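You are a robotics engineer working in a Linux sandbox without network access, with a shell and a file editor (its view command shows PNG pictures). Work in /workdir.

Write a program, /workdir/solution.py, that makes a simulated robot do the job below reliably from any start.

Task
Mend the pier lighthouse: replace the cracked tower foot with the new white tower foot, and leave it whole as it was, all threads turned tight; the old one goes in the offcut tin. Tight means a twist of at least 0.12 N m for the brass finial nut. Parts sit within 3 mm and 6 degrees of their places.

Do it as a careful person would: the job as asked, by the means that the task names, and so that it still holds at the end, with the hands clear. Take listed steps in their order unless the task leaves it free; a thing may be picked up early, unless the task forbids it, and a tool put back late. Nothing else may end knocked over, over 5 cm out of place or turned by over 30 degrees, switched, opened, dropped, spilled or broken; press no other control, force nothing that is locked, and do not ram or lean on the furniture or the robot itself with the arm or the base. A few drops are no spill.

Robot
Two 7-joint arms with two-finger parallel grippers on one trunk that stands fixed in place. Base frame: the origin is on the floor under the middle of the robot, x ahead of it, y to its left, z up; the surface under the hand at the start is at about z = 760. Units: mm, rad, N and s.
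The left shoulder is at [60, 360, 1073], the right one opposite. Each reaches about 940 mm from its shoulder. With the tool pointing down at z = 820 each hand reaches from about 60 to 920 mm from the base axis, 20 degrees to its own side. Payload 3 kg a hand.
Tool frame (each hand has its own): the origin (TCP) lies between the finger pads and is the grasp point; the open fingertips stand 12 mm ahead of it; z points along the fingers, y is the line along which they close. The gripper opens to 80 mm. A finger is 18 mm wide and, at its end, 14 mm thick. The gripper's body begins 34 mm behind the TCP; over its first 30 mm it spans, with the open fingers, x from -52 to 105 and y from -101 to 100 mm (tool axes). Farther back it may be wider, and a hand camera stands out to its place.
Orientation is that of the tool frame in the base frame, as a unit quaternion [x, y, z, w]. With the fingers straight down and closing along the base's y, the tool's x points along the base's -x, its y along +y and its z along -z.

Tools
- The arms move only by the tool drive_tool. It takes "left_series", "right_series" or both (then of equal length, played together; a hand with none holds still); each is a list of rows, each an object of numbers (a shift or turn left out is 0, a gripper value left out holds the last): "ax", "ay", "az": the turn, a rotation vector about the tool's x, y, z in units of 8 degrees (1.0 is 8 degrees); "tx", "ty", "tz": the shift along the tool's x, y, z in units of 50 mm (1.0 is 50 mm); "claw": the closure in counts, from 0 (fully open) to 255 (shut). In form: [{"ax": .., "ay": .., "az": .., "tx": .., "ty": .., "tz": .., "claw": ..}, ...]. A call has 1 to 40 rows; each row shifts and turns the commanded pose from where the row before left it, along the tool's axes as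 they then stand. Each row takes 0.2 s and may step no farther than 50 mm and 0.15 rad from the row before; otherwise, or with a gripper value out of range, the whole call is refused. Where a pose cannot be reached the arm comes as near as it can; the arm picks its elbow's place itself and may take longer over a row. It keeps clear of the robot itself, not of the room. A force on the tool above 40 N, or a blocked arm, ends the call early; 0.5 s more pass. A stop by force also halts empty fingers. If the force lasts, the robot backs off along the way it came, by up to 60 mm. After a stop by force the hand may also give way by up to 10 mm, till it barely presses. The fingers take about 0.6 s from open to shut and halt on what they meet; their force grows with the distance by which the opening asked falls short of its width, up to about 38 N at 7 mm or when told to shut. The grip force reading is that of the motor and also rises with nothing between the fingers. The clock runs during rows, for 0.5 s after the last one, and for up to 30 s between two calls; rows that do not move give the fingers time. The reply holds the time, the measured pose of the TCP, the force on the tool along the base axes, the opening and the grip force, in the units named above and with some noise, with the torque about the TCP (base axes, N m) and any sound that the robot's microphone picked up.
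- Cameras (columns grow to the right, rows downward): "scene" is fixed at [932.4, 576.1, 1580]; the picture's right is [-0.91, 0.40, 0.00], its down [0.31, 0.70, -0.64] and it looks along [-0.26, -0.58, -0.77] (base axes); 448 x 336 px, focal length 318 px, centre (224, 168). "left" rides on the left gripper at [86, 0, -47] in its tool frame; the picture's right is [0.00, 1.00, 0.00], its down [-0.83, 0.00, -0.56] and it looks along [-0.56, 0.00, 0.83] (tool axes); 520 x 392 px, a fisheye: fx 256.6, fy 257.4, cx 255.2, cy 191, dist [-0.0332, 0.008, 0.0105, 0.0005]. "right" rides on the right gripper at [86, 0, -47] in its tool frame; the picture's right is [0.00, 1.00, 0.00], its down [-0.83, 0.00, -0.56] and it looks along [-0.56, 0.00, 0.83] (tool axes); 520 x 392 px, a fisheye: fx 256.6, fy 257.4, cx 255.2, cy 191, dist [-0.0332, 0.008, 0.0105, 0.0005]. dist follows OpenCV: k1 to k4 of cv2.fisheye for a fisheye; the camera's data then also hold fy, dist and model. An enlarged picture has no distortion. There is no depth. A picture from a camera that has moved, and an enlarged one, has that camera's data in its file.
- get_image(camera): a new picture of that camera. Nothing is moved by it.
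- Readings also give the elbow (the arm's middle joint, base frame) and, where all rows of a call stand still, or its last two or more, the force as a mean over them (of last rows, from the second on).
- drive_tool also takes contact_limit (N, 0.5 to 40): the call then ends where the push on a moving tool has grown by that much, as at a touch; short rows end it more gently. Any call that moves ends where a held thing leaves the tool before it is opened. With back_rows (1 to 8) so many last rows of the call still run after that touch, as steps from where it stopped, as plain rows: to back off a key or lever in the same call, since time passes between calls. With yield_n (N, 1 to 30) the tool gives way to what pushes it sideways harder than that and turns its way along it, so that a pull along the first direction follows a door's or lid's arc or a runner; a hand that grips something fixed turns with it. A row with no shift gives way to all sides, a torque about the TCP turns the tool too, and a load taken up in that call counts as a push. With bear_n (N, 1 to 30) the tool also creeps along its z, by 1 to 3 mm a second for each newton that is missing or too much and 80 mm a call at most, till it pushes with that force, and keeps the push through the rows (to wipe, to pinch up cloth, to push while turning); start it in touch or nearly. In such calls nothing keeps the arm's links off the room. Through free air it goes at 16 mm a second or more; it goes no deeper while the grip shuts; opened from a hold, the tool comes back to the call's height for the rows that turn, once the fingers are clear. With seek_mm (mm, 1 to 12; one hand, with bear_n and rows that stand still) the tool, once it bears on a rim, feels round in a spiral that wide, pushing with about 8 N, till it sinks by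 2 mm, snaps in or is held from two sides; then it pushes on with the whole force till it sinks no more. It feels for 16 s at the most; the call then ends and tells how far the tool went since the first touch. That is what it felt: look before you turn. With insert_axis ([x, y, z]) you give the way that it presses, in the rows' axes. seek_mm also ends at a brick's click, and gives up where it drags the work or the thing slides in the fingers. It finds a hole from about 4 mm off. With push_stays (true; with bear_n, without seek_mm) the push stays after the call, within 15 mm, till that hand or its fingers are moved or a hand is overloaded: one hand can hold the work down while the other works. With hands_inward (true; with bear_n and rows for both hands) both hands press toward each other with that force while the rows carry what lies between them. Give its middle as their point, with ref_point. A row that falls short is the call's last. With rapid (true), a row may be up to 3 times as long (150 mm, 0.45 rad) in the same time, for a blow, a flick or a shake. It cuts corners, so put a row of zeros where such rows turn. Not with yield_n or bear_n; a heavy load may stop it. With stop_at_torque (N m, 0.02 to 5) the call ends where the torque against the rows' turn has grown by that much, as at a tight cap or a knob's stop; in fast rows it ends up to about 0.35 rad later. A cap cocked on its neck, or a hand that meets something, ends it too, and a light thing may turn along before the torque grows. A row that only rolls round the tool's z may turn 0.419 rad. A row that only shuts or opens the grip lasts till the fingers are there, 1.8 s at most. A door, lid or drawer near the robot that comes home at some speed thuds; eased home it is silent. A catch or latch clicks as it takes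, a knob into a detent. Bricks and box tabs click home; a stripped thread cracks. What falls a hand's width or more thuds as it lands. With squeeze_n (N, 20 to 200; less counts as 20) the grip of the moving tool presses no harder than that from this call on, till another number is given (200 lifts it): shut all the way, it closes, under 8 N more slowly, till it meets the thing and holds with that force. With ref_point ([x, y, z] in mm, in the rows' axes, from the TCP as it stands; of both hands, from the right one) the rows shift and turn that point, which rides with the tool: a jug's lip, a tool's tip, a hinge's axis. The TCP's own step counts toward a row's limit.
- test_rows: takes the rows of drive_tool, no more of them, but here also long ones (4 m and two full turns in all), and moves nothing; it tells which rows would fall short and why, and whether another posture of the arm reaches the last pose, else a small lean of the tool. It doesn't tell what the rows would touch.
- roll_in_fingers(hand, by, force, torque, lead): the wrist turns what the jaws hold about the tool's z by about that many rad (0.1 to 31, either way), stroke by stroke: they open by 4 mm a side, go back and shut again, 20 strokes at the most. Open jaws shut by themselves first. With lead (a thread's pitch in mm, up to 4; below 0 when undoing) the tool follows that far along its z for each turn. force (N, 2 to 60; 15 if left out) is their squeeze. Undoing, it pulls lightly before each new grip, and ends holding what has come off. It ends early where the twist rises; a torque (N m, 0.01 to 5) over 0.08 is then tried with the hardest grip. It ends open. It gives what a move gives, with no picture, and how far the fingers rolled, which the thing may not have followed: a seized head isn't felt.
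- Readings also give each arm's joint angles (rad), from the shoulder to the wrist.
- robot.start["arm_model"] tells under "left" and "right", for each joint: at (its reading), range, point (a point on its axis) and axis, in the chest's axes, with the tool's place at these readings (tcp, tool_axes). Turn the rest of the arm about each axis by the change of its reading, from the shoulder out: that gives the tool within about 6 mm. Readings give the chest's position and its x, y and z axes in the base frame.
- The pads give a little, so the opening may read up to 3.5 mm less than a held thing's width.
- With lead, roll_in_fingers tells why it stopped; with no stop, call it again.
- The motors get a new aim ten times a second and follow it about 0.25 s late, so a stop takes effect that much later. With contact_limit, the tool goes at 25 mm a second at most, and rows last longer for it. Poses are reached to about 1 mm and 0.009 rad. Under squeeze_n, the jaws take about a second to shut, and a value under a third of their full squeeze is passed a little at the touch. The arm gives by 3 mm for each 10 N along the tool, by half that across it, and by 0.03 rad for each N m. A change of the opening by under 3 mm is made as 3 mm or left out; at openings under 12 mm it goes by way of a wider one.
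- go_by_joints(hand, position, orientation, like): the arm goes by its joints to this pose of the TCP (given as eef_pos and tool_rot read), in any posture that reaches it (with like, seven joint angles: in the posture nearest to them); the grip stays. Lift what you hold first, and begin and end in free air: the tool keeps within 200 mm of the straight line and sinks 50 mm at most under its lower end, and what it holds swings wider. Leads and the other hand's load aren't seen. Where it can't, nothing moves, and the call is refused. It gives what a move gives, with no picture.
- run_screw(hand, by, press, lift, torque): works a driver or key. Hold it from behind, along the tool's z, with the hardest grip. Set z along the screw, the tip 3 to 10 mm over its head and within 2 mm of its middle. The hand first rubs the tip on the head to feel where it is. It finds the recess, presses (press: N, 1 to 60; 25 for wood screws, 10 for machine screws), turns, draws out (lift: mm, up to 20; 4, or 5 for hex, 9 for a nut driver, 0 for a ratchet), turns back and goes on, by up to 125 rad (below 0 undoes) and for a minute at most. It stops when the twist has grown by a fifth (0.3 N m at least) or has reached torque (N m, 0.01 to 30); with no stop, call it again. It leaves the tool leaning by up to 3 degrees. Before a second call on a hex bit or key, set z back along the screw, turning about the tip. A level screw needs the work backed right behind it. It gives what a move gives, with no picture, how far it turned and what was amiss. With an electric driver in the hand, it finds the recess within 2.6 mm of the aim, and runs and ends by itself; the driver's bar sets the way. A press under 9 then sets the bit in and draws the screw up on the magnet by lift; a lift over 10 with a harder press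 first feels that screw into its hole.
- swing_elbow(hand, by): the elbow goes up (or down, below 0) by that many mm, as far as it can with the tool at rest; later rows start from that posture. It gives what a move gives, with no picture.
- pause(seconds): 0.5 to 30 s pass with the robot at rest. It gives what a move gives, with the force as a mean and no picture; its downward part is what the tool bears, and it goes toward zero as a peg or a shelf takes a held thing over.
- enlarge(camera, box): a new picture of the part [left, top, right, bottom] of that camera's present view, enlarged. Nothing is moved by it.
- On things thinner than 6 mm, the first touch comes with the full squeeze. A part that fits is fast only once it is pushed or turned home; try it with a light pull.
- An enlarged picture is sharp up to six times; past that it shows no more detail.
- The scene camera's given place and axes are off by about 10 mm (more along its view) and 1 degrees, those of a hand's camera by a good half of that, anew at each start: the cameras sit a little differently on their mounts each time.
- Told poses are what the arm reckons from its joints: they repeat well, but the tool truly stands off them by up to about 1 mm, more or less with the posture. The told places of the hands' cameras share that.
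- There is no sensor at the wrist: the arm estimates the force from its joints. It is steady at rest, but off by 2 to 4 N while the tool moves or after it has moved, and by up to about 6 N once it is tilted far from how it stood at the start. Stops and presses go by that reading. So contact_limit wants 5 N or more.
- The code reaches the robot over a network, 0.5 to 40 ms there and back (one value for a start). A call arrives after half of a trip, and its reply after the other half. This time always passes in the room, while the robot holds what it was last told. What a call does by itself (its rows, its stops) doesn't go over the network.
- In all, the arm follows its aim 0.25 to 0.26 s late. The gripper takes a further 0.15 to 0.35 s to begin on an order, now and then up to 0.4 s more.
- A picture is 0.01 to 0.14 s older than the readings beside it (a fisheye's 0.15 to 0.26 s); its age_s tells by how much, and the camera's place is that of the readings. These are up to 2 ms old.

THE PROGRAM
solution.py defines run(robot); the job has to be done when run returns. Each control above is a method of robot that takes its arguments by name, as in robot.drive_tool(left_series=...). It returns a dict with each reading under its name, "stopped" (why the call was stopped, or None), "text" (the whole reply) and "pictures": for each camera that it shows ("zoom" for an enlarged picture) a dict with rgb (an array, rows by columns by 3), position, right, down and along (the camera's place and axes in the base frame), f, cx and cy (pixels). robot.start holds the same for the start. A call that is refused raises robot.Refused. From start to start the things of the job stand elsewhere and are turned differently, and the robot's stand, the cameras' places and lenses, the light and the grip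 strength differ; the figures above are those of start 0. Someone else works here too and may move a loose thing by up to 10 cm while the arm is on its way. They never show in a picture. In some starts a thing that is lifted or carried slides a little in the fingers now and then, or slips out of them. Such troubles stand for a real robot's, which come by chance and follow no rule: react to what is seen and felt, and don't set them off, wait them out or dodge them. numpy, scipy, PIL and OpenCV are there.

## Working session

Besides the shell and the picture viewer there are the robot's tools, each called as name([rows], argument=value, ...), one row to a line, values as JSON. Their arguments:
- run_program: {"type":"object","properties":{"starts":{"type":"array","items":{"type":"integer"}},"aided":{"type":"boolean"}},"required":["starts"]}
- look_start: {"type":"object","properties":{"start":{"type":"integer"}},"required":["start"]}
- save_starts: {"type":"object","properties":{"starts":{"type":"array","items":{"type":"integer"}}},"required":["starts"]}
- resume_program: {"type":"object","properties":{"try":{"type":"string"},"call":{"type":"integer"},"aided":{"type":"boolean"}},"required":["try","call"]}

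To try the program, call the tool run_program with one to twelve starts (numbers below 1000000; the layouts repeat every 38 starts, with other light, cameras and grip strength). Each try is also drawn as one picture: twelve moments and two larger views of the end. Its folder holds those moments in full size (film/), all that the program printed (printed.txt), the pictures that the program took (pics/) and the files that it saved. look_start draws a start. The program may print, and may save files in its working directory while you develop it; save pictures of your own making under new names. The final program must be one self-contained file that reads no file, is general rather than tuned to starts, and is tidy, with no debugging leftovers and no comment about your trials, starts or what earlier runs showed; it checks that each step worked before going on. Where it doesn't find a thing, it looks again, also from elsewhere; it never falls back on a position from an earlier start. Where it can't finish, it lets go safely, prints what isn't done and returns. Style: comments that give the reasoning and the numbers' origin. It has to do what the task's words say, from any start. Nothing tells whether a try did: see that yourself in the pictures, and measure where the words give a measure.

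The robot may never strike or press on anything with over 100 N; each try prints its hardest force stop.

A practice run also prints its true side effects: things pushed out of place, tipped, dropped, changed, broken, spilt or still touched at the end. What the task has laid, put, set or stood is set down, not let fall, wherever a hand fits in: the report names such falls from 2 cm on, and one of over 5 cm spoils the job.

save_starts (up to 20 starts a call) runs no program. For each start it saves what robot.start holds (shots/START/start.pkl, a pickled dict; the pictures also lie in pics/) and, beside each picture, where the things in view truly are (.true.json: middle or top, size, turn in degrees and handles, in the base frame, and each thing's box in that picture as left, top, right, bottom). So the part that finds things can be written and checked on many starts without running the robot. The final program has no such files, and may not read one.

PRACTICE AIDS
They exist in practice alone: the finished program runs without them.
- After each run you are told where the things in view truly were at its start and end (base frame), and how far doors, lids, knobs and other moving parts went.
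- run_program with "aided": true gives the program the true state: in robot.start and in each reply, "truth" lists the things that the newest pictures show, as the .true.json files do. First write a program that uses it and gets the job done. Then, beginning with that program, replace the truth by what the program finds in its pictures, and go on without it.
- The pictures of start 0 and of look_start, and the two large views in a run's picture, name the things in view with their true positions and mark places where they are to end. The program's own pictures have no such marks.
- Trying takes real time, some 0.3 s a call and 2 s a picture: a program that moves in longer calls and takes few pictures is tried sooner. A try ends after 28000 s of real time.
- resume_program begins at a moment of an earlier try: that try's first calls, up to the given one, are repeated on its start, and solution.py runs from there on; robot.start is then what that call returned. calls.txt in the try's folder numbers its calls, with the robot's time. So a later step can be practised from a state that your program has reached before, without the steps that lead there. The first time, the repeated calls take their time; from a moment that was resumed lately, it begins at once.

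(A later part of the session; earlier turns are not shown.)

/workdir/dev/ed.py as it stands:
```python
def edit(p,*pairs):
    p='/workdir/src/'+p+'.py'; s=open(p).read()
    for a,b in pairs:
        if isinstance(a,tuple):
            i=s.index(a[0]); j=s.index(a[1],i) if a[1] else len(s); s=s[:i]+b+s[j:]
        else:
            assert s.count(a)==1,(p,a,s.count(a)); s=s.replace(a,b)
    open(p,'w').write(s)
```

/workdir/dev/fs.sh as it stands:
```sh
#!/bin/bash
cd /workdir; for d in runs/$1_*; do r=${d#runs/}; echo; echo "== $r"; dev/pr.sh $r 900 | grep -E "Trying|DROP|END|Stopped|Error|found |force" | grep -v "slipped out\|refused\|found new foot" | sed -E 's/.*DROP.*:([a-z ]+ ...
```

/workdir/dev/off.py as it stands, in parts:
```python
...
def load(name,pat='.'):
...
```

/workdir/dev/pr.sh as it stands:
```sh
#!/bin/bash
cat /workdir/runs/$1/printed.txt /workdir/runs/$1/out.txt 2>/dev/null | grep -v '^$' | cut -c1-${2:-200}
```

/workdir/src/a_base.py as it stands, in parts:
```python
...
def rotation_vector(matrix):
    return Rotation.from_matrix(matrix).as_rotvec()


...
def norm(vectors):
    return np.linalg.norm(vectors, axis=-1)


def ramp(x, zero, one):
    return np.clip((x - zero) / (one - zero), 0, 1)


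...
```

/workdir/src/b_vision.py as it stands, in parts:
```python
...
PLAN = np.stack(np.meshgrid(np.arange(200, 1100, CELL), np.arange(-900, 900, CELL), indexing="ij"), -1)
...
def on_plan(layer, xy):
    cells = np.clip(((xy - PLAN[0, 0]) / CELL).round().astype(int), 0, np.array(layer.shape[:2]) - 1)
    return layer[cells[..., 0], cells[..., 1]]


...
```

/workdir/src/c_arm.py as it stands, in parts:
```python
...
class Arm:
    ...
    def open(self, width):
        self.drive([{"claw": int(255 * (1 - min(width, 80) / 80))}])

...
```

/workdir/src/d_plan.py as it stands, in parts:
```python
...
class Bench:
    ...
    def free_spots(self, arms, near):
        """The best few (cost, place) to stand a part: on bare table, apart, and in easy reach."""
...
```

run_program(starts=[3019,3020,3021,3022,3023,3024,3025,3026], aided=true)

```text
start 3019: the program ran to its end; ended at 882 s after 594 calls; force stops 0; side effects: none; picture: runs/036_start3019/film.png
truly, at the start (base frame, mm): model pier middle [787.0, -186.0, 832.0], turned 145.0 degrees; white tower foot middle [925.0, -277.0, 778.0], turned 105.0 degrees; red tower top middle [787.0, -186.0, 833.0], turned 145.0 degrees; black gallery middle [787.0, -186.0, 856.0], turned 145.0 degrees; yellow lantern middle [787.0, -186.0, 869.0], turned 145.0 degrees; green roof middle [787.0, -186.0, 888.0], turned 145.0 degrees; brass finial nut middle [787.0, -186.0, 906.0], turned 145.0 degrees; cracked tower foot middle [787.0, -186.0, 800.0], turned 145.0 degrees; offcut tin top [850.0, 310.0, 761.0], turned 90.0 degrees; model aircraft carrier middle [465.0, -204.0, 856.0], turned 90.0 degrees; tiny swept-wing attack jet middle [556.0, -278.0, 786.0], turned 89.0 degrees; tiny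 wide-winged bomber middle [553.0, -220.0, 788.0], turned 90.0 degrees; tiny mid-size delta jet middle [555.0, -309.0, 786.0], turned 90.0 degrees; ship nameplate middle [534.0, -206.0, 786.0], turned 90.0 degrees; aircraft sprue middle [576.0, -256.0, 778.0], turned 90.0 degrees; tiny short-winged fighter middle [602.0, -273.0, 768.0], turned 90.0 degrees
truly, at the end (base frame, mm): model pier middle [786.0, -188.0, 832.0], turned 144.0 degrees; white tower foot middle [787.0, -188.0, 800.0], turned 85.0 degrees; red tower top middle [787.0, -188.0, 833.0], turned 143.0 degrees; black gallery middle [787.0, -188.0, 856.0], turned 155.0 degrees; yellow lantern middle [787.0, -188.0, 869.0], turned 143.0 degrees; green roof middle [791.0, -35.0, 777.0], turned -74.0 degrees; brass finial nut middle [701.0, -300.0, 770.0], turned -106.0 degrees; cracked tower foot middle [850.0, 307.0, 782.0], turned 65.0 degrees; offcut tin top [850.0, 310.0, 761.0], turned 90.0 degrees; model submarine middle [481.0, -15.0, 859.0], turned 93.0 degrees; short thin dark sprue rod middle [602.0, -26.0, 764.0], turned 90.0 degrees; sprue corner middle [603.0, -62.0, 762.0], turned 90.0 degrees; short light pinned offcut middle [600.0, 0.0, 764.0], turned 90.0 degrees; thin dark sprue rod middle [608.0, 15.0, 764.0], turned 90.0 degrees; long light runner with a long branch middle [603.0, 14.0, 765.0], turned 90.0 degrees; stubby thick light offcut middle [610.0, 38.0, 765.0], turned 90.0 degrees
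truly, parts that move: dial turns from 0 (shut) to 355 (open) degrees: 0 at the start, 0 to 0 on the way, 0 at the end; kitchen scale tare button slides from 0 (shut) to 2 (open) mm: -0 at the start, -0 to -0 on the way, -0 at the end; booklet cover turns from 0 (shut) to 180 (open) degrees: -0 at the start, -0 to -0 on the way, -0 at the end

start 3020: the program ran to its end; ended at 1330 s after 907 calls; force stops 0; side effects: none; picture: runs/036_start3020/film.png
truly, at the start (base frame, mm): model pier middle [641.0, -89.0, 832.0], turned -105.0 degrees; white tower foot middle [603.0, 9.0, 778.0], turned -79.0 degrees; red tower top middle [641.0, -89.0, 833.0], turned -105.0 degrees; black gallery middle [641.0, -89.0, 856.0], turned -105.0 degrees; yellow lantern middle [641.0, -89.0, 869.0], turned -105.0 degrees; green roof middle [641.0, -89.0, 888.0], turned -105.0 degrees; brass finial nut middle [641.0, -89.0, 906.0], turned -105.0 degrees; cracked tower foot middle [641.0, -89.0, 800.0], turned -105.0 degrees; offcut tin top [700.0, -560.0, 761.0], turned -90.0 degrees; frigate hull middle [630.0, 190.0, 769.0], turned -93.0 degrees; destroyer hull middle [700.0, 200.0, 769.0], turned -78.0 degrees; cork sanding block middle [640.0, -400.0, 772.0], turned -82.0 degrees; tug hull middle [785.0, 200.0, 770.0], turned -85.0 degrees; tiny jet middle [640.0, -228.0, 764.0], turned -90.0 degrees; spare runner middle [640.0, -230.0, 762.0], turned -90.0 degrees; dusting brush middle [615.0, -570.0, 776.0], turned -87.0 degrees
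truly, at the end (base frame, mm): model pier middle [640.0, -89.0, 832.0], turned -104.0 degrees; white tower foot middle [640.0, -88.0, 800.0], turned -44.0 degrees; red tower top middle [640.0, -88.0, 833.0], turned -105.0 degrees; black gallery middle [640.0, -88.0, 856.0], turned -110.0 degrees; yellow lantern middle [640.0, -88.0, 869.0], turned -105.0 degrees; green roof middle [640.0, -88.0, 888.0], turned -93.0 degrees; brass finial nut middle [578.0, -76.0, 770.0], turned -107.0 degrees; cracked tower foot middle [699.0, -561.0, 782.0], turned 160.0 degrees; offcut tin top [700.0, -560.0, 761.0], turned -90.0 degrees; tiny jet middle [640.0, -228.0, 764.0], turned -90.0 degrees; spare runner middle [640.0, -230.0, 762.0], turned -90.0 degrees; frigate hull middle [630.0, 190.0, 769.0], turned -93.0 degrees; destroyer hull middle [700.0, 200.0, 769.0], turned -78.0 degrees; cork sanding block middle [640.0, -400.0, 772.0], turned -82.0 degrees; tug hull middle [785.0, 200.0, 770.0], turned -85.0 degrees; blue detail brush middle [655.0, 419.0, 763.0], turned -93.0 degrees
truly, parts that move: booklet cover turns from 0 (shut) to 180 (open) degrees: -0 at the start, -0 to -0 on the way, -0 at the end; dial turns from 0 (shut) to 355 (open) degrees: 0 at the start, 0 to 0 on the way, 0 at the end

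start 3021: the program ran to its end; ended at 1743 s after 1207 calls; force stops 0; side effects: none; picture: runs/036_start3021/film.png
truly, at the start (base frame, mm): model pier middle [473.0, -31.0, 832.0], turned -75.0 degrees; white tower foot middle [540.0, 4.0, 778.0], turned -88.0 degrees; red tower top middle [473.0, -31.0, 833.0], turned -75.0 degrees; black gallery middle [473.0, -31.0, 856.0], turned -75.0 degrees; yellow lantern middle [473.0, -31.0, 869.0], turned -75.0 degrees; green roof middle [473.0, -31.0, 888.0], turned -75.0 degrees; brass finial nut middle [473.0, -31.0, 906.0], turned -75.0 degrees; cracked tower foot middle [473.0, -31.0, 800.0], turned -75.0 degrees; offcut tin top [600.0, -560.0, 761.0], turned -90.0 degrees; cork sanding block middle [540.0, -400.0, 772.0], turned -82.0 degrees; tiny jet middle [540.0, -228.0, 764.0], turned -90.0 degrees; spare runner middle [540.0, -230.0, 762.0], turned -90.0 degrees; frigate hull middle [530.0, 190.0, 769.0], turned -93.0 degrees; dusting brush middle [515.0, -570.0, 776.0], turned -87.0 degrees
truly, at the end (base frame, mm): model pier middle [473.0, -31.0, 832.0], turned -75.0 degrees; white tower foot middle [473.0, -32.0, 800.0], turned -16.0 degrees; red tower top middle [472.0, -32.0, 833.0], turned -156.0 degrees; black gallery middle [473.0, -31.0, 856.0], turned -132.0 degrees; yellow lantern middle [472.0, -31.0, 869.0], turned -86.0 degrees; green roof middle [472.0, -32.0, 888.0], turned -123.0 degrees; brass finial nut middle [473.0, -31.0, 906.0], turned -4.0 degrees; cracked tower foot middle [601.0, -560.0, 782.0], turned -77.0 degrees; offcut tin top [600.0, -560.0, 761.0], turned -90.0 degrees; cork sanding block middle [540.0, -400.0, 772.0], turned -82.0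 degrees; blue detail brush middle [555.0, 419.0, 763.0], turned -93.0 degrees; dusting brush middle [515.0, -570.0, 776.0], turned -87.0 degrees; red paint brush middle [595.0, 429.0, 763.0], turned -86.0 degrees; offcut tin middle [600.0, -560.0, 774.0], turned -96.0 degrees; tiny jet middle [540.0, -228.0, 764.0], turned -90.0 degrees; spare runner middle [540.0, -230.0, 762.0], turned -90.0 degrees
truly, parts that move: kitchen scale tare button slides from 0 (shut) to 2 (open) mm: -0 at the start, -0 to -0 on the way, -0 at the end; middle table drawer slides from 0 (shut) to 310 (open) mm: 0 at the start, 0 to 0 on the way, 0 at the end; right table drawer slides from 0 (shut) to 310 (open) mm: 0 at the start, 0 to 0 on the way, 0 at the end; dial turns from 0 (shut) to 355 (open) degrees: 0 at the start, 0 to 0 on the way, 0 at the end; booklet cover turns from 0 (shut) to 180 (open) degrees: -0 at the start, -0 to -0 on the way, -0 at the end; left table drawer slides from 0 (shut) to 310 (open) mm: 0 at the start, 0 to 0 on the way, 0 at the end

start 3022: the program ran to its end; ended at 1880 s after 1308 calls; force stops 1, the hardest at 40 N; side effects: none; picture: runs/036_start3022/film.png
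truly, at the start (base frame, mm): model pier middle [700.0, -59.0, 832.0], turned -72.0 degrees; white tower foot middle [598.0, 53.0, 778.0], turned -79.0 degrees; red tower top middle [700.0, -59.0, 833.0], turned -72.0 degrees; black gallery middle [700.0, -59.0, 856.0], turned -72.0 degrees; yellow lantern middle [700.0, -59.0, 869.0], turned -72.0 degrees; green roof middle [700.0, -59.0, 888.0], turned -72.0 degrees; brass finial nut middle [700.0, -59.0, 906.0], turned -72.0 degrees; cracked tower foot middle [700.0, -59.0, 800.0], turned -72.0 degrees; offcut tin top [650.0, -560.0, 761.0], turned -90.0 degrees; cork sanding block middle [590.0, -400.0, 772.0], turned -82.0 degrees; tiny jet middle [590.0, -228.0, 764.0], turned -90.0 degrees; spare runner middle [590.0, -230.0, 762.0], turned -90.0 degrees; blue detail brush middle [605.0, 419.0, 763.0], turned -93.0 degrees; red paint brush middle [645.0, 429.0, 763.0], turned -86.0 degrees
truly, at the end (base frame, mm): model pier middle [701.0, -59.0, 832.0], turned -72.0 degrees; white tower foot middle [701.0, -59.0, 800.0], turned -132.0 degrees; red tower top middle [701.0, -59.0, 833.0], turned -70.0 degrees; black gallery middle [701.0, -59.0, 856.0], turned 28.0 degrees; yellow lantern middle [700.0, -59.0, 869.0], turned -72.0 degrees; green roof middle [701.0, -59.0, 888.0], turned -55.0 degrees; brass finial nut middle [701.0, -59.0, 906.0], turned 6.0 degrees; cracked tower foot middle [649.0, -560.0, 782.0], turned -167.0 degrees; offcut tin top [650.0, -560.0, 761.0], turned -90.0 degrees; cork sanding block middle [590.0, -400.0, 772.0], turned -82.0 degrees; blue detail brush middle [605.0, 419.0, 763.0], turned -93.0 degrees; dusting brush middle [565.0, -570.0, 776.0], turned -87.0 degrees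; red paint brush middle [645.0, 429.0, 763.0], turned -86.0 degrees; offcut tin middle [650.0, -560.0, 774.0], turned -96.0 degrees; tiny jet middle [590.0, -228.0, 764.0], turned -90.0 degrees; spare runner middle [590.0, -230.0, 762.0], turned -90.0 degrees
truly, parts that move: middle table drawer slides from 0 (shut) to 310 (open) mm: 0 at the start, 0 to 0 on the way, 0 at the end; booklet cover turns from 0 (shut) to 180 (open) degrees: -0 at the start, -0 to -0 on the way, -0 at the end; dial turns from 0 (shut) to 355 (open) degrees: 0 at the start, 0 to 0 on the way, 0 at the end; right table drawer slides from 0 (shut) to 310 (open) mm: 0 at the start, 0 to 0 on the way, 0 at the end

start 3023: the program ran to its end; ended at 1330 s after 931 calls; force stops 0; side effects: none; picture: runs/036_start3023/film.png
truly, at the start (base frame, mm): model pier middle [416.0, -113.0, 832.0], turned -128.0 degrees; white tower foot middle [528.0, -112.0, 778.0], turned -106.0 degrees; red tower top middle [416.0, -113.0, 833.0], turned -128.0 degrees; black gallery middle [416.0, -113.0, 856.0], turned -128.0 degrees; yellow lantern middle [416.0, -113.0, 869.0], turned -128.0 degrees; green roof middle [416.0, -113.0, 888.0], turned -128.0 degrees; brass finial nut middle [416.0, -113.0, 906.0], turned -128.0 degrees; cracked tower foot middle [416.0, -113.0, 800.0], turned -128.0 degrees; offcut tin top [600.0, -610.0, 761.0], turned -90.0 degrees; frigate hull middle [530.0, 140.0, 769.0], turned -93.0 degrees; destroyer hull middle [600.0, 150.0, 769.0], turned -78.0 degrees; cork sanding block middle [540.0, -450.0, 772.0], turned -82.0 degrees; tug hull middle [685.0, 150.0, 770.0], turned -85.0 degrees; tiny jet middle [540.0, -278.0, 764.0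], turned -90.0 degrees; spare runner middle [540.0, -280.0, 762.0], turned -90.0 degrees
truly, at the end (base frame, mm): model pier middle [416.0, -114.0, 832.0], turned -128.0 degrees; white tower foot middle [416.0, -114.0, 800.0], turned -127.0 degrees; red tower top middle [416.0, -114.0, 833.0], turned -127.0 degrees; black gallery middle [416.0, -114.0, 856.0], turned -128.0 degrees; yellow lantern middle [416.0, -114.0, 869.0], turned -128.0 degrees; green roof middle [416.0, -114.0, 888.0], turned 67.0 degrees; brass finial nut middle [416.0, -114.0, 906.0], turned -152.0 degrees; cracked tower foot middle [601.0, -610.0, 782.0], turned -132.0 degrees; offcut tin top [600.0, -610.0, 761.0], turned -90.0 degrees; cork sanding block middle [540.0, -450.0, 772.0], turned -82.0 degrees; blue detail brush middle [555.0, 369.0, 763.0], turned -93.0 degrees; red paint brush middle [595.0, 379.0, 763.0], turned -86.0 degrees; tiny jet middle [540.0, -278.0, 764.0], turned -90.0 degrees; spare runner middle [540.0, -280.0, 762.0], turned -90.0 degrees; dusting brush middle [515.0, -620.0, 776.0], turned -87.0 degrees; offcut tin middle [600.0, -610.0, 774.0], turned -96.0 degrees
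truly, parts that move: kitchen scale tare button slides from 0 (shut) to 2 (open) mm: -0 at the start, -0 to -0 on the way, -0 at the end; left table drawer slides from 0 (shut) to 310 (open) mm: 0 at the start, 0 to 0 on the way, 0 at the end; middle table drawer slides from 0 (shut) to 310 (open) mm: 0 at the start, 0 to 0 on the way, 0 at the end; right table drawer slides from 0 (shut) to 310 (open) mm: 0 at the start, 0 to 0 on the way, 0 at the end; booklet cover turns from 0 (shut) to 180 (open) degrees: -0 at the start, -0 to -0 on the way, -0 at the end; dial turns from 0 (shut) to 355 (open) degrees: 0 at the start, 0 to 0 on the way, 0 at the end

start 3024: the program ran to its end; ended at 2193 s after 1511 calls; force stops 0; side effects: none; picture: runs/036_start3024/film.png
truly, at the start (base frame, mm): model pier middle [541.0, -105.0, 832.0], turned -57.0 degrees; white tower foot middle [574.0, -31.0, 778.0], turned -97.0 degrees; red tower top middle [541.0, -105.0, 833.0], turned -57.0 degrees; black gallery middle [541.0, -105.0, 856.0], turned -57.0 degrees; yellow lantern middle [541.0, -105.0, 869.0], turned -57.0 degrees; green roof middle [541.0, -105.0, 888.0], turned -57.0 degrees; brass finial nut middle [541.0, -105.0, 906.0], turned -57.0 degrees; cracked tower foot middle [541.0, -105.0, 800.0], turned -57.0 degrees; offcut tin top [650.0, -610.0, 761.0], turned -90.0 degrees; cork sanding block middle [590.0, -450.0, 772.0], turned -82.0 degrees; tiny jet middle [590.0, -278.0, 764.0], turned -90.0 degrees; spare runner middle [590.0, -280.0, 762.0], turned -90.0 degrees
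truly, at the end (base frame, mm): model pier middle [542.0, -104.0, 832.0], turned -58.0 degrees; white tower foot middle [543.0, -105.0, 800.0], turned 2.0 degrees; red tower top middle [542.0, -105.0, 833.0], turned -54.0 degrees; black gallery middle [542.0, -105.0, 856.0], turned -149.0 degrees; yellow lantern middle [542.0, -105.0, 869.0], turned -60.0 degrees; green roof middle [543.0, -105.0, 888.0], turned -116.0 degrees; brass finial nut middle [542.0, -104.0, 906.0], turned -12.0 degrees; cracked tower foot middle [652.0, -610.0, 782.0], turned -153.0 degrees; offcut tin top [650.0, -610.0, 761.0], turned -90.0 degrees; cork sanding block middle [590.0, -450.0, 772.0], turned -82.0 degrees; blue detail brush middle [605.0, 369.0, 763.0], turned -93.0 degrees; tiny jet middle [590.0, -278.0, 764.0], turned -90.0 degrees; spare runner middle [590.0, -280.0, 762.0], turned -90.0 degrees; red paint brush middle [645.0, 379.0, 763.0], turned -86.0 degrees; dusting brush middle [565.0, -620.0, 776.0], turned -87.0 degrees
truly, parts that move: middle table drawer slides from 0 (shut) to 310 (open) mm: 0 at the start, 0 to 0 on the way, 0 at the end; right table drawer slides from 0 (shut) to 310 (open) mm: 0 at the start, 0 to 0 on the way, 0 at the end; booklet cover turns from 0 (shut) to 180 (open) degrees: -0 at the start, -0 to -0 on the way, -0 at the end; dial turns from 0 (shut) to 355 (open) degrees: 0 at the start, 0 to 0 on the way, 0 at the end; kitchen scale tare button slides from 0 (shut) to 2 (open) mm: -0 at the start, -0 to -0 on the way, -0 at the end

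start 3025: the program ran to its end; ended at 1068 s after 855 calls; force stops 0; side effects: lh finial is still touched; picture: runs/036_start3025/film.png
truly, at the start (base frame, mm): model pier middle [474.0, -55.0, 832.0], turned -49.0 degrees; white tower foot middle [523.0, 52.0, 778.0], turned -78.0 degrees; red tower top middle [474.0, -55.0, 833.0], turned -49.0 degrees; black gallery middle [474.0, -55.0, 856.0], turned -49.0 degrees; yellow lantern middle [474.0, -55.0, 869.0], turned -49.0 degrees; green roof middle [474.0, -55.0, 888.0], turned -49.0 degrees; brass finial nut middle [474.0, -55.0, 906.0], turned -49.0 degrees; cracked tower foot middle [474.0, -55.0, 800.0], turned -49.0 degrees; offcut tin top [600.0, -560.0, 761.0], turned -90.0 degrees; cork sanding block middle [540.0, -400.0, 772.0], turned -82.0 degrees; tiny jet middle [540.0, -228.0, 764.0], turned -90.0 degrees; spare runner middle [540.0, -230.0, 762.0], turned -90.0 degrees; frigate hull middle [530.0, 190.0, 769.0], turned -93.0 degrees
truly, at the end (base frame, mm): model pier middle [476.0, -53.0, 832.0], turned -48.0 degrees; white tower foot middle [476.0, -54.0, 800.0], turned -107.0 degrees; red tower top middle [475.0, -54.0, 833.0], turned -50.0 degrees; black gallery middle [476.0, -54.0, 856.0], turned -50.0 degrees; yellow lantern middle [476.0, -54.0, 869.0], turned -46.0 degrees; green roof middle [476.0, -53.0, 888.0], turned -55.0 degrees; brass finial nut middle [125.0, 6.0, 150.0], turned -2.0 degrees; cracked tower foot middle [599.0, -559.0, 782.0], turned -39.0 degrees; offcut tin top [600.0, -560.0, 761.0], turned -90.0 degrees; dial middle [870.0, -660.0, 808.0], turned to 0.0 degrees (shut 0.0, open 355.0); offcut tin middle [600.0,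 -560.0, 774.0], turned -96.0 degrees; weighing tray middle [752.0, -730.0, 767.0], turned -90.0 degrees; kitchen timer middle [870.0, -660.0, 777.0], turned -90.0 degrees; dusting brush middle [515.0, -570.0, 776.0], turned -87.0 degrees; microfibre cloth middle [603.0, -743.0, 763.0], its own corners [[510.0, -645.0, 763.0], [504.0, -830.0, 763.0], [690.0, -837.0, 763.0], [695.0, -652.0, 763.0]], 100% lying open; masking tape middle [850.0, -800.0, 772.0], turned -90.0 degrees
truly, parts that move: kitchen scale tare button slides from 0 (shut) to 2 (open) mm: -0 at the start, -0 to -0 on the way, -0 at the end; middle table drawer slides from 0 (shut) to 310 (open) mm: 0 at the start, 0 to 0 on the way, 0 at the end; right table drawer slides from 0 (shut) to 310 (open) mm: 0 at the start, 0 to 0 on the way, 0 at the end; booklet cover turns from 0 (shut) to 180 (open) degrees: -0 at the start, -0 to -0 on the way, -0 at the end; dial turns from 0 (shut) to 355 (open) degrees: 0 at the start, 0 to 0 on the way, 0 at the end; left table drawer slides from 0 (shut) to 310 (open) mm: 0 at the start, 0 to 0 on the way, 0 at the end

start 3026: the program ran to its end; ended at 1514 s after 989 calls; force stops 0; side effects: none; picture: runs/036_start3026/film.png
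truly, at the start (base frame, mm): model pier middle [613.0, -81.0, 832.0], turned -33.0 degrees; white tower foot middle [628.0, 22.0, 778.0], turned -71.0 degrees; red tower top middle [613.0, -81.0, 833.0], turned -33.0 degrees; black gallery middle [613.0, -81.0, 856.0], turned -33.0 degrees; yellow lantern middle [613.0, -81.0, 869.0], turned -33.0 degrees; green roof middle [613.0, -81.0, 888.0], turned -33.0 degrees; brass finial nut middle [613.0, -81.0, 906.0], turned -33.0 degrees; cracked tower foot middle [613.0, -81.0, 800.0], turned -33.0 degrees; offcut tin top [700.0, -560.0, 761.0], turned -90.0 degrees; frigate hull middle [630.0, 190.0, 769.0], turned -93.0 degrees; destroyer hull middle [700.0, 200.0, 769.0], turned -78.0 degrees; cork sanding block middle [640.0, -400.0, 772.0], turned -82.0 degrees; tiny jet middle [640.0, -228.0, 764.0], turned -90.0 degrees; spare runner middle [640.0, -230.0, 762.0], turned -90.0 degrees
truly, at the end (base frame, mm): model pier middle [614.0, -80.0, 832.0], turned -32.0 degrees; white tower foot middle [615.0, -80.0, 800.0], turned 148.0 degrees; red tower top middle [615.0, -80.0, 833.0], turned -32.0 degrees; black gallery middle [614.0, -79.0, 856.0], turned -30.0 degrees; yellow lantern middle [615.0, -80.0, 869.0], turned -32.0 degrees; green roof middle [530.0, 137.0, 777.0], turned 76.0 degrees; brass finial nut middle [546.0, -156.0, 770.0], turned 106.0 degrees; cracked tower foot middle [697.0, -559.0, 782.0], turned 157.0 degrees; offcut tin top [700.0, -560.0, 761.0], turned -90.0 degrees; frigate hull middle [630.0, 190.0, 769.0], turned -93.0 degrees; destroyer hull middle [700.0, 200.0, 769.0], turned -78.0 degrees; tug hull middle [785.0, 200.0, 770.0], turned -85.0 degrees; blue detail brush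 middle [655.0, 419.0, 763.0], turned -93.0 degrees; kitchen scale tare button middle [784.0, 375.0, 779.0], slid to -0.0 (shut 0.0, open 2.0); red paint brush middle [695.0, 429.0, 763.0], turned -86.0 degrees; tiny jet middle [640.0, -228.0, 764.0], turned -90.0 degrees
truly, parts that move: middle table drawer slides from 0 (shut) to 310 (open) mm: 0 at the start, 0 to 0 on the way, 0 at the end; booklet cover turns from 0 (shut) to 180 (open) degrees: -0 at the start, -0 to -0 on the way, -0 at the end; dial turns from 0 (shut) to 355 (open) degrees: 0 at the start, 0 to 0 on the way, 0 at the end; left table drawer slides from 0 (shut) to 310 (open) mm: 0 at the start, 0 to 0 on the way, 0 at the end; kitchen scale tare button slides from 0 (shut) to 2 (open) mm: -0 at the start, -0 to -0 on the way, -0 at the end
```

```bash
cd /workdir; dev/fs.sh 036 700
```

```text
== 036_start3019

DROP gallery: [782,-65 t0|0] 
DROP roof: [636,-396 t0|0] 
DROP roof: [632,-409 t180|180] GONE [784,-38 t90|90] Stopped: the right hand can't reach the place of the roof. Not done: put on the , put on the finial nut, set the pier straight, take the hands away. 

== 036_start3020

DROP gallery: [517,-307 t0|0] 
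DROP roof: [510,-235 t0|0] 
DROP roof: [512,-223 t0|0] 
DROP roof: [513,-224 t0|0] 
DROP finial nut: [568,-73 t90|90] GONE [568,-73 t90|90] GONE [568,-73 t90|90] GONE [568,-73 t90|90] GONE [568,-73 t90|90] GONE [568,-73 t90|90] GONE [568,-73 t90|90] GONE [568,-73 t90|90] GONE [568,-73 t90|90] GONE [568,-73 t90|90] GONE [568,-73 t90|90] GONE [568,-73 t90|90] GONE [568,-73 t90|90] GONE [568,-73 t90|90] GONE Stopped: the step kept going wrong. Not done: put on the finial nut, set the pier straight, take the hands away. 

== 036_start3021

DROP gallery: [287,-90 t0|0] 
DROP roof: [574,-117 t0|0] 
DROP roof: [563,-114 t0|0] 
DROP roof: [531,-145 t180|180] GONE [423,123 t90|90] up [422,120 t0|0] 
DROP finial nut: [291,-15 t90|90] up [426,120 t0|0] GONE [330,130 t0|0] 
DROP finial nut: [420,110 t134|134] GONE [412,119 t90|90] up [420,121 t0|0] 
DROP finial nut: [450,43 t0|0] Trying again: something is in the way of the fingers at the finial nut. [450,43 t0|0] finial nut had to be brought into the open. 1179 1742.9 END 71/-75 pier [0. 0.] 0.0 mod [-1, 10, -11] 

== 036_start3022

DROP gallery: [509,-292 t180|180] GONE [421,-80 t90|90] up [399,-200 t0|0] gallery has slid in the fingers. 
DROP roof: [708,-205 t0|0] 
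DROP roof: [703,-206 t0|0] 
DROP roof: [714,-198 t0|0] 
DROP finial nut: [507,-98 t90|90] up [724,-377 t0|0] 
DROP finial nut: [710,-303 t90|90] up [400,-103 t0|0] 
DROP finial nut: [408,-325 t134|134] GONE [672,-220 t90|90] up [724,-262 t0|0] 1280 1879.8 END 78/-72 pier [1. 0.] 0.0 mod [0, 10, 0] 

== 036_start3023

DROP gallery: [616,-225 t0|0] 
DROP roof: [422,-256 t0|0] 
DROP roof: [424,-256 t0|0] 
DROP roof: [434,-249 t180|180] GONE [621,-82 t90|90] up [621,-139 t0|0] 
DROP finial nut: [380,43 t0|0] 
DROP finial nut: [357,39 t0|0] 
DROP finial nut: [330,30 t0|0] 903 1329.5 END -24/-128 pier [ 0. -1.] 0.0 mod [1, 0, 0] 

== 036_start3024
GONE [333,-227 t0|0] 
DROP gallery: [704,-260 t180|180] GONE [484,59 t90|90] up [741,-160 t0|0] 
DROP roof: [399,-195 t0|0] 
DROP roof: [354,-199 t180|180] GONE [719,-147 t180|180] GONE [680,-241 t90|90] up [680,-261 t0|0] 
DROP roof: [684,-269 t0|0] 
DROP finial nut: [493,-328 t90|90] up [719,-176 t0|0] 
DROP finial nut: [678,-155 t134|134] GONE [686,-203 t90|90] up [698,-199 t0|0] 
DROP finial nut: [694,-331 t90|90] up [398,5 t0|0] finial nut stuck on the rod. 1483 2193.0 END 46/-58 pier [1. 1.] -1.0 mod [0, -1, -2] 

== 036_start3025

DROP gallery: [394,118 t0|0] 
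DROP roof: [423,-219 t0|0] 
DROP roof: [427,-222 t0|0] 
DROP roof: [438,-215 t0|0] 
DROP finial nut: [345,-48 t0|0] 
DROP finial nut: Stopped: the finial nut is nowhere to be seen. Not done: put on the , set the pier straight, take the hands away. 

== 036_start3026

DROP gallery: [524,-229 t180|180] GONE [500,19 t90|90] GONE [500,19 t90|90] GONE [500,19 t90|90] GONE [500,20 t90|90] GONE [500,19 t90|90] GONE [500,20 t90|90] GONE [500,19 t90|90] GONE [500,19 t90|90] up [499,141 t0|0] 
DROP roof: [710,-183 t0|0] 
DROP roof: [710,-180 t180|180] GONE [521,141 t90|90] Stopped: the right hand has no way to the place of the roof. Not done: put on the , put on the finial nut, set the pier straight, take the hands away. 
```

```bash
cd /workdir && dev/pr.sh 036_start3019 150 | tail -12; echo; dev/pr.sh 036_start3020 150 | grep -A16 "DROP.*nut" | tail -14; echo; dev/pr.sh 036_start3026 150 | grep -A24 "DROP.*gall" | tail -16; dev/pr.sh 036_start3026 150 | tail -22; echo; dev/pr.sh 036_start3022 190 | grep -B6 -A3 -i "force"
```

```text
539 819.0   fit height_on_rod [ 782. -188.  892.    0.    0.] 0.01
541 819.9   fit find_part [ 632. -409.  775.    1.  180.] 0.73
541 819.9 found roof [ 632. -409.  775.    1.  180.] [ 632. -409.  760. -160.  180.]
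545 831.5 at put_on/take/pick/stand_up/grasp/approach:roof [ 635. -413.  778.] -44 j4 1.29
555 851.3 at put_on/take/pick/stand_up/park/approach:roof [780. -40. 776.] 16 j4 1.49
562 859.7   fit watch_part [788. -42. 758.   0.   0.] -0.10
Trying again: the roof wasn't where it had been.
571 870.2   fit find_oblong [ 787. -188.  760.  -36.    0.] 0.55
579 877.3   fit find_part [784. -38. 777.  16.  90.] 0.76
579 877.3 found roof [784. -38. 777.  16.  90.] [791. -35. 754. -74.  90.]
Stopped: the right hand can't reach the place of the roof. Not done: put on the roof, put on the finial nut, set the pier straight, take the hands awa
582 882.3 cpu 98.332210613

554 807.3   fit find_oblong [ 640.  -90.  760. -104.    0.] 0.60
562 813.8   fit height_on_rod [639. -91. 892.   0.   0.] -0.06
564 814.5   fit find_part [568. -73. 770. 343.  90.] 0.49
564 814.5 found finial nut [568. -73. 770. 343.  90.] [ 578.  -76.  758. -107.   90.]
568 828.1 at put_on/take/pick/stand_up/grasp/approach:finial nut [579. -77. 778.] 163 j4 2.01
570 828.8   fit watch_part [571. -61. 761. 328.  90.] 0.11
Trying again: the finial nut wasn't where it had been.
579 842.8   fit find_oblong [ 640.  -90.  760. -104.    0.] 0.60
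587 849.3   fit find_part [ 734. -103.  780.   -1.  180.] 0.12
589 850.8   fit find_part [568. -73. 770. 343.  90.] 0.52
589 850.8 found finial nut [568. -73. 770. 343.  90.] [ 578.  -76.  758. -107.   90.]
593 864.5 at put_on/take/pick/stand_up/grasp/approach:finial nut [579. -76. 778.] 163 j4 2.02
595 865.1   fit watch_part [568. -58. 767. 328.  94.] 0.17
Trying again: the finial nut wasn't where it had been.

  ** JUMP 377 put_on/take/pick/stand_up/grasp:gallery brass finial nut [532.0, -164.0, 770.0] [ 546. -156.  770.] 0
384 597.4 at put_on/take/pick/stand_up/park/approach:gallery [500.  20. 776.] -120 j4 1.49
391 604.8   fit watch_part [491.  28. 762.   0.   0.] 0.02
Trying again: the gallery wasn't where it had been.
401 620.8   fit find_oblong [614. -78. 760. -32.   0.] 0.55
409 628.2   fit find_part [478.  51. 783.  -3.  90.] 0.12
411 631.2   fit find_part [565. -53. 784.  33.  95.] 0.17
413 633.9   fit find_part [657. -91. 784. 333.  95.] 0.18
415 636.9   fit find_part [ 707. -110.  775.   -2.  180.] 0.17
417 639.8   fit find_part [622. 125. 783. 186.  90.] 0.16
419 642.6   fit find_part [603.  12. 760.   0.   0.] -0.04
427 652.2   fit find_part [500.  19. 783. 241.  90.] 0.73
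427 652.2 found gallery [500.  19. 783. 241.  90.] [497.  10. 752. -30.  90.]
431 667.7 at put_on/take/pick/stand_up/grasp/approach:gallery [495.  11. 783.] -119 j4 2.15
433 668.4   fit watch_part [500.  17. 787. 240.  89.] 0.23
Trying again: the gallery wasn't where it had been.
Trying again: the roof slipped out of the fingers.
836 1271.6   fit find_oblong [614. -78. 760. -31.   0.] 0.54
844 1280.6   fit height_on_rod [611. -79. 892.   0.   0.] -0.01
846 1281.5   fit find_part [ 710. -183.  760.   -1.    0.] 0.69
846 1281.5 found roof [ 710. -183.  760.   -1.    0.] [ 711. -184.  760.  -69.    0.]
850 1293.7 at put_on/take/pick/grasp/approach:roof [ 710. -183.  776.] -46 j4 1.16
858 1302.7 DROP put_on/thread/approach:roof [710.2, -183.3, 970.2]
  ** JUMP 859 put_on/thread/approach:roof green roof [710.0, -184.0, 963.0] [ 711. -182.  768.] 180
Trying again: the roof slipped out of the fingers.
867 1320.1   fit find_oblong [614. -78. 760. -31.   0.] 0.54
875 1327.7   fit height_on_rod [612. -79. 891.   0.   0.] -0.01
877 1328.5   fit find_part [ 710. -180.  775.    1.  180.] 0.73
877 1328.5 found roof [ 710. -180.  775.    1.  180.] [ 711. -182.  760.   60.  180.]
882 1343.6 at put_on/take/pick/stand_up/grasp/approach:roof [ 715. -180.  778.] -179 j4 0.96
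892 1364.4 at put_on/take/pick/stand_up/park/approach:roof [520. 140. 776.] 166 j4 1.76
899 1372.8   fit watch_part [522. 140. 756.   0.   0.] 0.11
Trying again: the roof wasn't where it had been.
908 1387.8   fit find_oblong [614. -78. 760. -31.   0.] 0.54
916 1396.3   fit find_part [521. 141. 777. 346.  90.] 0.86
916 1396.3 found roof [521. 141. 777. 346.  90.] [530. 137. 753.  76.  90.]
Stopped: the right hand has no way to the place of the roof. Not done: put on the roof, put on the finial nut, set the pier straight, take the hands a
977 1513.8 cpu 308.21236033900004
```

```bash
cd /workdir && python3 - <<'E'
import pickle, numpy as np
from scipy.spatial.transform import Rotation as R
def show(r,a,b,n):
    L=pickle.load(open('runs/036_start%s/log.pkl'%r,'rb'))
    for i in range(a,b):
        l=L[i]; t=l[3][n]; m=R.from_quat(l[2]['right_tool_rot']).as_matrix()
        print(i,l[0][-22:],l[4],l[2]['right_eef_pos'],round(np.degrees(np.arctan2(-m[0,1],m[1,1]))),round(np.degrees(np.arcsin(m[2,0]))),l[2]['right_finger_gap'],t['centre'],t['tilt'],str(l[1].get('stopped'))[:60], l[1]['text'][:150] if l[4]=='test_rows' else '')
    return L
show('3026',371,380,'brass finial nut')
L=show('3026',916,930,'green roof'); print(L[930][2]['right_joint angles'])
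show('3026',968,976,'green roof')
L=pickle.load(open('runs/036_start3022/log.pkl','rb'))
for i,l in enumerate(L):
    s=str(l[1].get('stopped'))
    if 'force' in s or '40' in s: print(i,l[0],l[4],l[5],s[:200])
E
```

```text
371 grasp/approach:gallery drive_tool [525.9, -234.4, 971.2] -90 54 70.6 [501.0, -180.0, 770.0] 0 None 
372 grasp/approach:gallery drive_tool [523.6, -234.9, 822.0] -90 54 70.6 [501.0, -180.0, 770.0] 0 None 
373 asp/watch_part:gallery drive_tool [523.5, -234.8, 822.2] -90 54 70.6 [501.0, -180.0, 770.0] 0 None 
374 asp/watch_part:gallery enlarge [523.5, -234.8, 822.2] -90 54 70.6 [501.0, -180.0, 770.0] 0 None 
375 stand_up/grasp:gallery drive_tool [523.5, -234.8, 822.3] -90 54 59.5 [501.0, -180.0, 770.0] 0 None 
376 stand_up/grasp:gallery drive_tool [525.3, -235.1, 808.5] -90 54 59.5 [532.0, -164.0, 770.0] 0 None 
377 stand_up/grasp:gallery drive_tool [525.6, -234.4, 778.0] -90 54 59.5 [546.0, -156.0, 770.0] 0 None 
378 stand_up/grasp:gallery drive_tool [525.5, -234.3, 778.0] -89 54 44.6 [546.0, -156.0, 770.0] 0 None 
379 /park/approach:gallery drive_tool [524.3, -234.4, 969.7] -90 54 44.6 [546.0, -156.0, 770.0] 0 None 
916 find_part:roof enlarge [429.0, 141.0, 1029.9] 0 0 79.9 [530.0, 137.0, 777.0] 90 None 
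917 ck/stand_up/grasp:roof drive_tool [428.9, 141.0, 1029.9] 0 0 70.1 [530.0, 137.0, 777.0] 90 None 
918 up/grasp/approach:roof test_rows [428.9, 141.0, 1029.9] 0 0 70.1 [530.0, 137.0, 777.0] 90 None every row is in reach
919 up/grasp/approach:roof drive_tool [529.6, 138.3, 969.8] 166 -27 70.1 [530.0, 137.0, 777.0] 90 None 
920 up/grasp/approach:roof test_rows [529.6, 138.3, 969.8] 166 -27 70.1 [530.0, 137.0, 777.0] 90 None right hand would fall short: row 8, 9, 10, 11, 12, 13, 14, 15 (row 8: joint 7 at its end (1 is at the shoulder); short by 0.0 mm and 0.122 rad; anothe
921 up/grasp/approach:roof test_rows [529.6, 138.3, 969.8] 166 -27 70.1 [530.0, 137.0, 777.0] 90 None every row is in reach
922 up/grasp/approach:roof drive_tool [530.2, 139.0, 970.5] -14 30 70.1 [530.0, 137.0, 777.0] 90 None 
923 up/grasp/approach:roof test_rows [530.2, 139.0, 970.5] -14 30 70.1 [530.0, 137.0, 777.0] 90 None right hand would fall short: row 6, 7, 8, 9, 10, 11, 12, 13, 14, 15 (row 6: joint 7 at its end (1 is at the shoulder); short by 0.0 mm and 0.105 rad; 
924 up/grasp/approach:roof test_rows [530.2, 139.0, 970.5] -14 30 70.1 [530.0, 137.0, 777.0] 90 None every row is in reach
925 up/grasp/approach:roof drive_tool [529.0, 138.9, 969.4] 166 -27 70.1 [530.0, 137.0, 777.0] 90 None 
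926 up/grasp/approach:roof test_rows [529.0, 138.9, 969.4] 166 -27 70.1 [530.0, 137.0, 777.0] 90 None right hand would fall short: row 8, 9, 10, 11, 12, 13, 14, 15 (row 8: joint 7 at its end (1 is at the shoulder); short by 0.0 mm and 0.122 rad; anothe
927 up/grasp/approach:roof test_rows [529.0, 138.9, 969.4] 166 -27 70.1 [530.0, 137.0, 777.0] 90 None every row is in reach
928 up/grasp/approach:roof drive_tool [529.0, 140.2, 970.1] -14 30 70.1 [530.0, 137.0, 777.0] 90 None 
929 up/grasp/approach:roof test_rows [529.0, 140.2, 970.1] -14 30 70.1 [530.0, 137.0, 777.0] 90 None right hand would fall short: row 6, 7, 8, 9, 10, 11, 12, 13, 14, 15 (row 6: joint 7 at its end (1 is at the shoulder); short by 0.0 mm and 0.105 rad; 
[0.086, 0.995, 1.005, 1.25, -0.319, 1.475, 1.225]
968 up/grasp/approach:roof test_rows [529.8, 138.9, 969.3] 166 -27 70.1 [530.0, 137.0, 777.0] 90 None every row is in reach
969 up/grasp/approach:roof drive_tool [529.8, 139.3, 969.8] -15 30 70.1 [530.0, 137.0, 777.0] 90 None 
970 up/grasp/approach:roof test_rows [529.8, 139.3, 969.8] -15 30 70.1 [530.0, 137.0, 777.0] 90 None right hand would fall short: row 6, 7, 8, 9, 10, 11, 12, 13, 14, 15 (row 6: joint 7 at its end (1 is at the shoulder); short by 0.0 mm and 0.105 rad; 
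971 up/grasp/approach:roof test_rows [529.8, 139.3, 969.8] -15 30 70.1 [530.0, 137.0, 777.0] 90 None every row is in reach
972 up/grasp/approach:roof drive_tool [530.3, 138.5, 969.8] 166 -27 70.1 [530.0, 137.0, 777.0] 90 None 
973 up/grasp/approach:roof test_rows [530.3, 138.5, 969.8] 166 -27 70.1 [530.0, 137.0, 777.0] 90 None right hand would fall short: row 8, 9, 10, 11, 12, 13, 14, 15 (row 8: joint 7 at its end (1 is at the shoulder); short by 0.0 mm and 0.122 rad; anothe
974 up/grasp/approach:roof test_rows [530.3, 138.5, 969.8] 166 -27 70.1 [530.0, 137.0, 777.0] 90 None every row is in reach
975 up/grasp/approach:roof drive_tool [529.9, 139.7, 969.5] -15 30 70.1 [530.0, 137.0, 777.0] 90 None 
136 take_off/park/set_down:finial nut drive_tool {'right_series': 16, 'contact_limit': 9} stopped in row 16 (right hand): the force on the tool changed by as much as was asked; the commanded pose now lies on the row's line, as far along as the tool got
138 take_off/park/set_down:finial nut drive_tool {'right_series': 4, 'contact_limit': 9} stopped in row 4 (right hand): the force on the tool changed by as much as was asked; the commanded pose now lies on the row's line, as far along as the tool got
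160 take_off/park/set_down:roof drive_tool {'right_series': 17, 'contact_limit': 9} stopped in row 17 (right hand): the force on the tool changed by as much as was asked; the commanded pose now lies on the row's line, as far along as the tool got
162 take_off/park/set_down:roof drive_tool {'right_series': 5, 'contact_limit': 9} stopped in row 4 (right hand): the force on the tool changed by as much as was asked; the commanded pose now lies on the row's line, as far along as the tool got
183 take_off/park/set_down:lantern drive_tool {'right_series': 21, 'contact_limit': 9} stopped in row 17 (right hand): the force on the tool changed by as much as was asked; the commanded pose now lies on the row's line, as far along as the tool got
185 take_off/park/set_down:lantern drive_tool {'right_series': 9, 'contact_limit': 9} stopped in row 5 (right hand): the force on the tool changed by as much as was asked; the commanded pose now lies on the row's line, as far along as the tool got
206 take_off/park/set_down:gallery drive_tool {'right_series': 17, 'contact_limit': 9} stopped in row 16 (right hand): the force on the tool changed by as much as was asked; the commanded pose now lies on the row's line, as far along as the tool got
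208 take_off/park/set_down:gallery drive_tool {'right_series': 5, 'contact_limit': 9} stopped in row 4 (right hand): the force on the tool changed by as much as was asked; the commanded pose now lies on the row's line, as far along as the tool got
229 take_off/park/set_down:red tower top drive_tool {'right_series': 21, 'contact_limit': 9} stopped in row 16 (right hand): the force on the tool changed by as much as was asked; the commanded pose now lies on the row's line, as far along as the tool got
231 take_off/park/set_down:red tower top drive_tool {'right_series': 10, 'contact_limit': 9} stopped in row 4 (right hand): the force on the tool changed by as much as was asked; the commanded pose now lies on the row's line, as far along as the tool got
255 discard/set_down:cracked foot drive_tool {'right_series': 37, 'contact_limit': 9} stopped in row 27 (right hand): the force on the tool changed by as much as was asked; the commanded pose now lies on the row's line, as far along as the tool got
257 discard/set_down:cracked foot drive_tool {'right_series': 15, 'contact_limit': 9} stopped in row 5 (right hand): the force on the tool changed by as much as was asked; the commanded pose now lies on the row's line, as far along as the tool got
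282 put_on/thread:new foot drive_tool {'right_series': 25, 'contact_limit': 9} stopped in row 25 (right hand): the force on the tool changed by as much as was asked; the commanded pose now lies on the row's line, as far along as the tool got
284 put_on/thread:new foot drive_tool {'right_series': 2, 'contact_limit': 9} stopped in row 2 (right hand): the force on the tool changed by as much as was asked; the commanded pose now lies on the row's line, as far along as the tool got
309 put_on/thread:red tower top drive_tool {'right_series': 17, 'contact_limit': 9} stopped in row 17 (right hand): the force on the tool changed by as much as was asked; the commanded pose now lies on the row's line, as far along as the tool got
311 put_on/thread:red tower top drive_tool {'right_series': 2, 'contact_limit': 9} stopped in row 2 (right hand): the force on the tool changed by as much as was asked; the commanded pose now lies on the row's line, as far along as the tool got
364 put_on/take/pick/stand_up/park/set_down:gallery drive_tool {'right_series': 17, 'contact_limit': 9} stopped in row 10 (right hand): the force on the tool changed by as much as was asked; the commanded pose now lies on the row's line, as far along as the tool got
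366 put_on/take/pick/stand_up/park/set_down:gallery drive_tool {'right_series': 11, 'contact_limit': 9} stopped in row 4 (right hand): the force on the tool changed by as much as was asked; the commanded pose now lies on the row's line, as far along as the tool got
404 put_on/take/pick/stand_up/park/set_down:gallery drive_tool {'right_series': 17, 'contact_limit': 9} stopped in row 16 (right hand): the force on the tool changed by as much as was asked; the commanded pose now lies on the row's line, as far along as the tool got
406 put_on/take/pick/stand_up/park/set_down:gallery drive_tool {'right_series': 5, 'contact_limit': 9} stopped in row 4 (right hand): the force on the tool changed by as much as was asked; the commanded pose now lies on the row's line, as far along as the tool got
448 put_on/thread/regrip/park/set_down:gallery drive_tool {'right_series': 17, 'contact_limit': 9} stopped in row 16 (right hand): the force on the tool changed by as much as was asked; the commanded pose now lies on the row's line, as far along as the tool got
450 put_on/thread/regrip/park/set_down:gallery drive_tool {'right_series': 6, 'contact_limit': 9} stopped in row 4 (right hand): the force on the tool changed by as much as was asked; the commanded pose now lies on the row's line, as far along as the tool got
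484 put_on/thread:gallery drive_tool {'right_series': 11, 'contact_limit': 9} stopped in row 11 (right hand): the force on the tool changed by as much as was asked; the commanded pose now lies on the row's line, as far along as the tool got
486 put_on/thread:gallery drive_tool {'right_series': 2, 'contact_limit': 9} stopped in row 2 (right hand): the force on the tool changed by as much as was asked; the commanded pose now lies on the row's line, as far along as the tool got
511 put_on/thread:lantern drive_tool {'right_series': 10, 'contact_limit': 9} stopped in row 10 (right hand): the force on the tool changed by as much as was asked; the commanded pose now lies on the row's line, as far along as the tool got
513 put_on/thread:lantern drive_tool {'right_series': 2, 'contact_limit': 9} stopped in row 2 (right hand): the force on the tool changed by as much as was asked; the commanded pose now lies on the row's line, as far along as the tool got
589 put_on/take/pick/grasp:roof drive_tool {'right_series': 7, 'contact_limit': 9} stopped in row 7 (right hand): the force on the tool passed its limit at 40 N (the readings are from after the stop); the commanded pose is now the measured one
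633 put_on/thread:roof drive_tool {'right_series': 5, 'contact_limit': 9} stopped in row 5 (right hand): the force on the tool changed by as much as was asked; the commanded pose now lies on the row's line, as far along as the tool got
635 put_on/thread:roof drive_tool {'right_series': 2, 'contact_limit': 9} stopped in row 2 (right hand): the force on the tool changed by as much as was asked; the commanded pose now lies on the row's line, as far along as the tool got
736 put_on/take/pick/stand_up/park/set_down:finial nut drive_tool {'right_series': 16, 'contact_limit': 9} stopped in row 16 (right hand): the force on the tool changed by as much as was asked; the commanded pose now lies on the row's line, as far along as the tool got
738 put_on/take/pick/stand_up/park/set_down:finial nut drive_tool {'right_series': 5, 'contact_limit': 9} stopped in row 5 (right hand): the force on the tool changed by as much as was asked; the commanded pose now lies on the row's line, as far along as the tool got
850 put_on/take/pick/stand_up/park/set_down:finial nut drive_tool {'right_series': 16, 'contact_limit': 9} stopped in row 15 (right hand): the force on the tool changed by as much as was asked; the commanded pose now lies on the row's line, as far along as the tool got
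852 put_on/take/pick/stand_up/park/set_down:finial nut drive_tool {'right_series': 5, 'contact_limit': 9} stopped in row 4 (right hand): the force on the tool changed by as much as was asked; the commanded pose now lies on the row's line, as far along as the tool got
1059 put_on/take/pick/stand_up/park/set_down:finial nut drive_tool {'right_series': 16, 'contact_limit': 9} stopped in row 14 (right hand): the force on the tool changed by as much as was asked; the commanded pose now lies on the row's line, as far along as the tool got
1061 put_on/take/pick/stand_up/park/set_down:finial nut drive_tool {'right_series': 7, 'contact_limit': 9} stopped in row 4 (right hand): the force on the tool changed by as much as was asked; the commanded pose now lies on the row's line, as far along as the tool got
1097 put_on/take/pick/stand_up/park/set_down:finial nut drive_tool {'right_series': 16, 'contact_limit': 9} stopped in row 16 (right hand): the force on the tool changed by as much as was asked; the commanded pose now lies on the row's line, as far along as the tool got
1099 put_on/take/pick/stand_up/park/set_down:finial nut drive_tool {'right_series': 5, 'contact_limit': 9} stopped in row 5 (right hand): the force on the tool changed by as much as was asked; the commanded pose now lies on the row's line, as far along as the tool got
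1139 put_on/thread:finial nut drive_tool {'right_series': 7, 'contact_limit': 9} stopped in row 7 (right hand): the force on the tool changed by as much as was asked; the commanded pose now lies on the row's line, as far along as the tool got
```

```bash
cd /workdir/dev && python3 - <<'E'
from ed import edit
edit('d_plan', ('class Bench:', '''def shunning(options, pos, rot, within):
    """The options again, at a higher cost for those that are like a pose that has failed."""
    return [(cost + 10 * (norm(place - pos) < within and norm(rotation_vector(turned @ rot.T)) < 0.4), place, turned)
            for cost, place, turned in options]


class Bench:'''),
(('    def free_spots(self, arms, near):', '        keep_off ='),
'''    def free_spots(self, arms, roomy):
        """The best few (cost, place) to stand a part: on bare table, apart, in easy reach and near the pier."""
        spots, (room, ease) = PLAN[::10, ::10].reshape(-1, 2), (80, 100) if roomy else (50, 200)
        cost = 20 * ramp(on_plan(self.free, spots), room, 10) ** 2 + norm(spots - self.pier[:2]) / 250
'''))
E
grep -n "park(\|free_spots" ../src/*.py
```

```text
../src/d_plan.py:73:    def free_spots(self, arms, roomy):
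../src/f_job.py:75:            self.park(other, self.arms)
../src/f_job.py:94:            self.park(arm, [arm])
../src/f_job.py:121:        self.park(arm, [arm])
../src/f_job.py:125:    def park(self, arm, arms):
../src/f_job.py:128:        for cost, spot in self.bench.free_spots(arms, self.bench.pier):
../src/f_job.py:164:        self.park(self.arm, [self.arm])
../src/f_job.py:231:        self.park(self.arm, [self.arm])
../src/f_job.py:336:                    self.park(arm, [arm])
```

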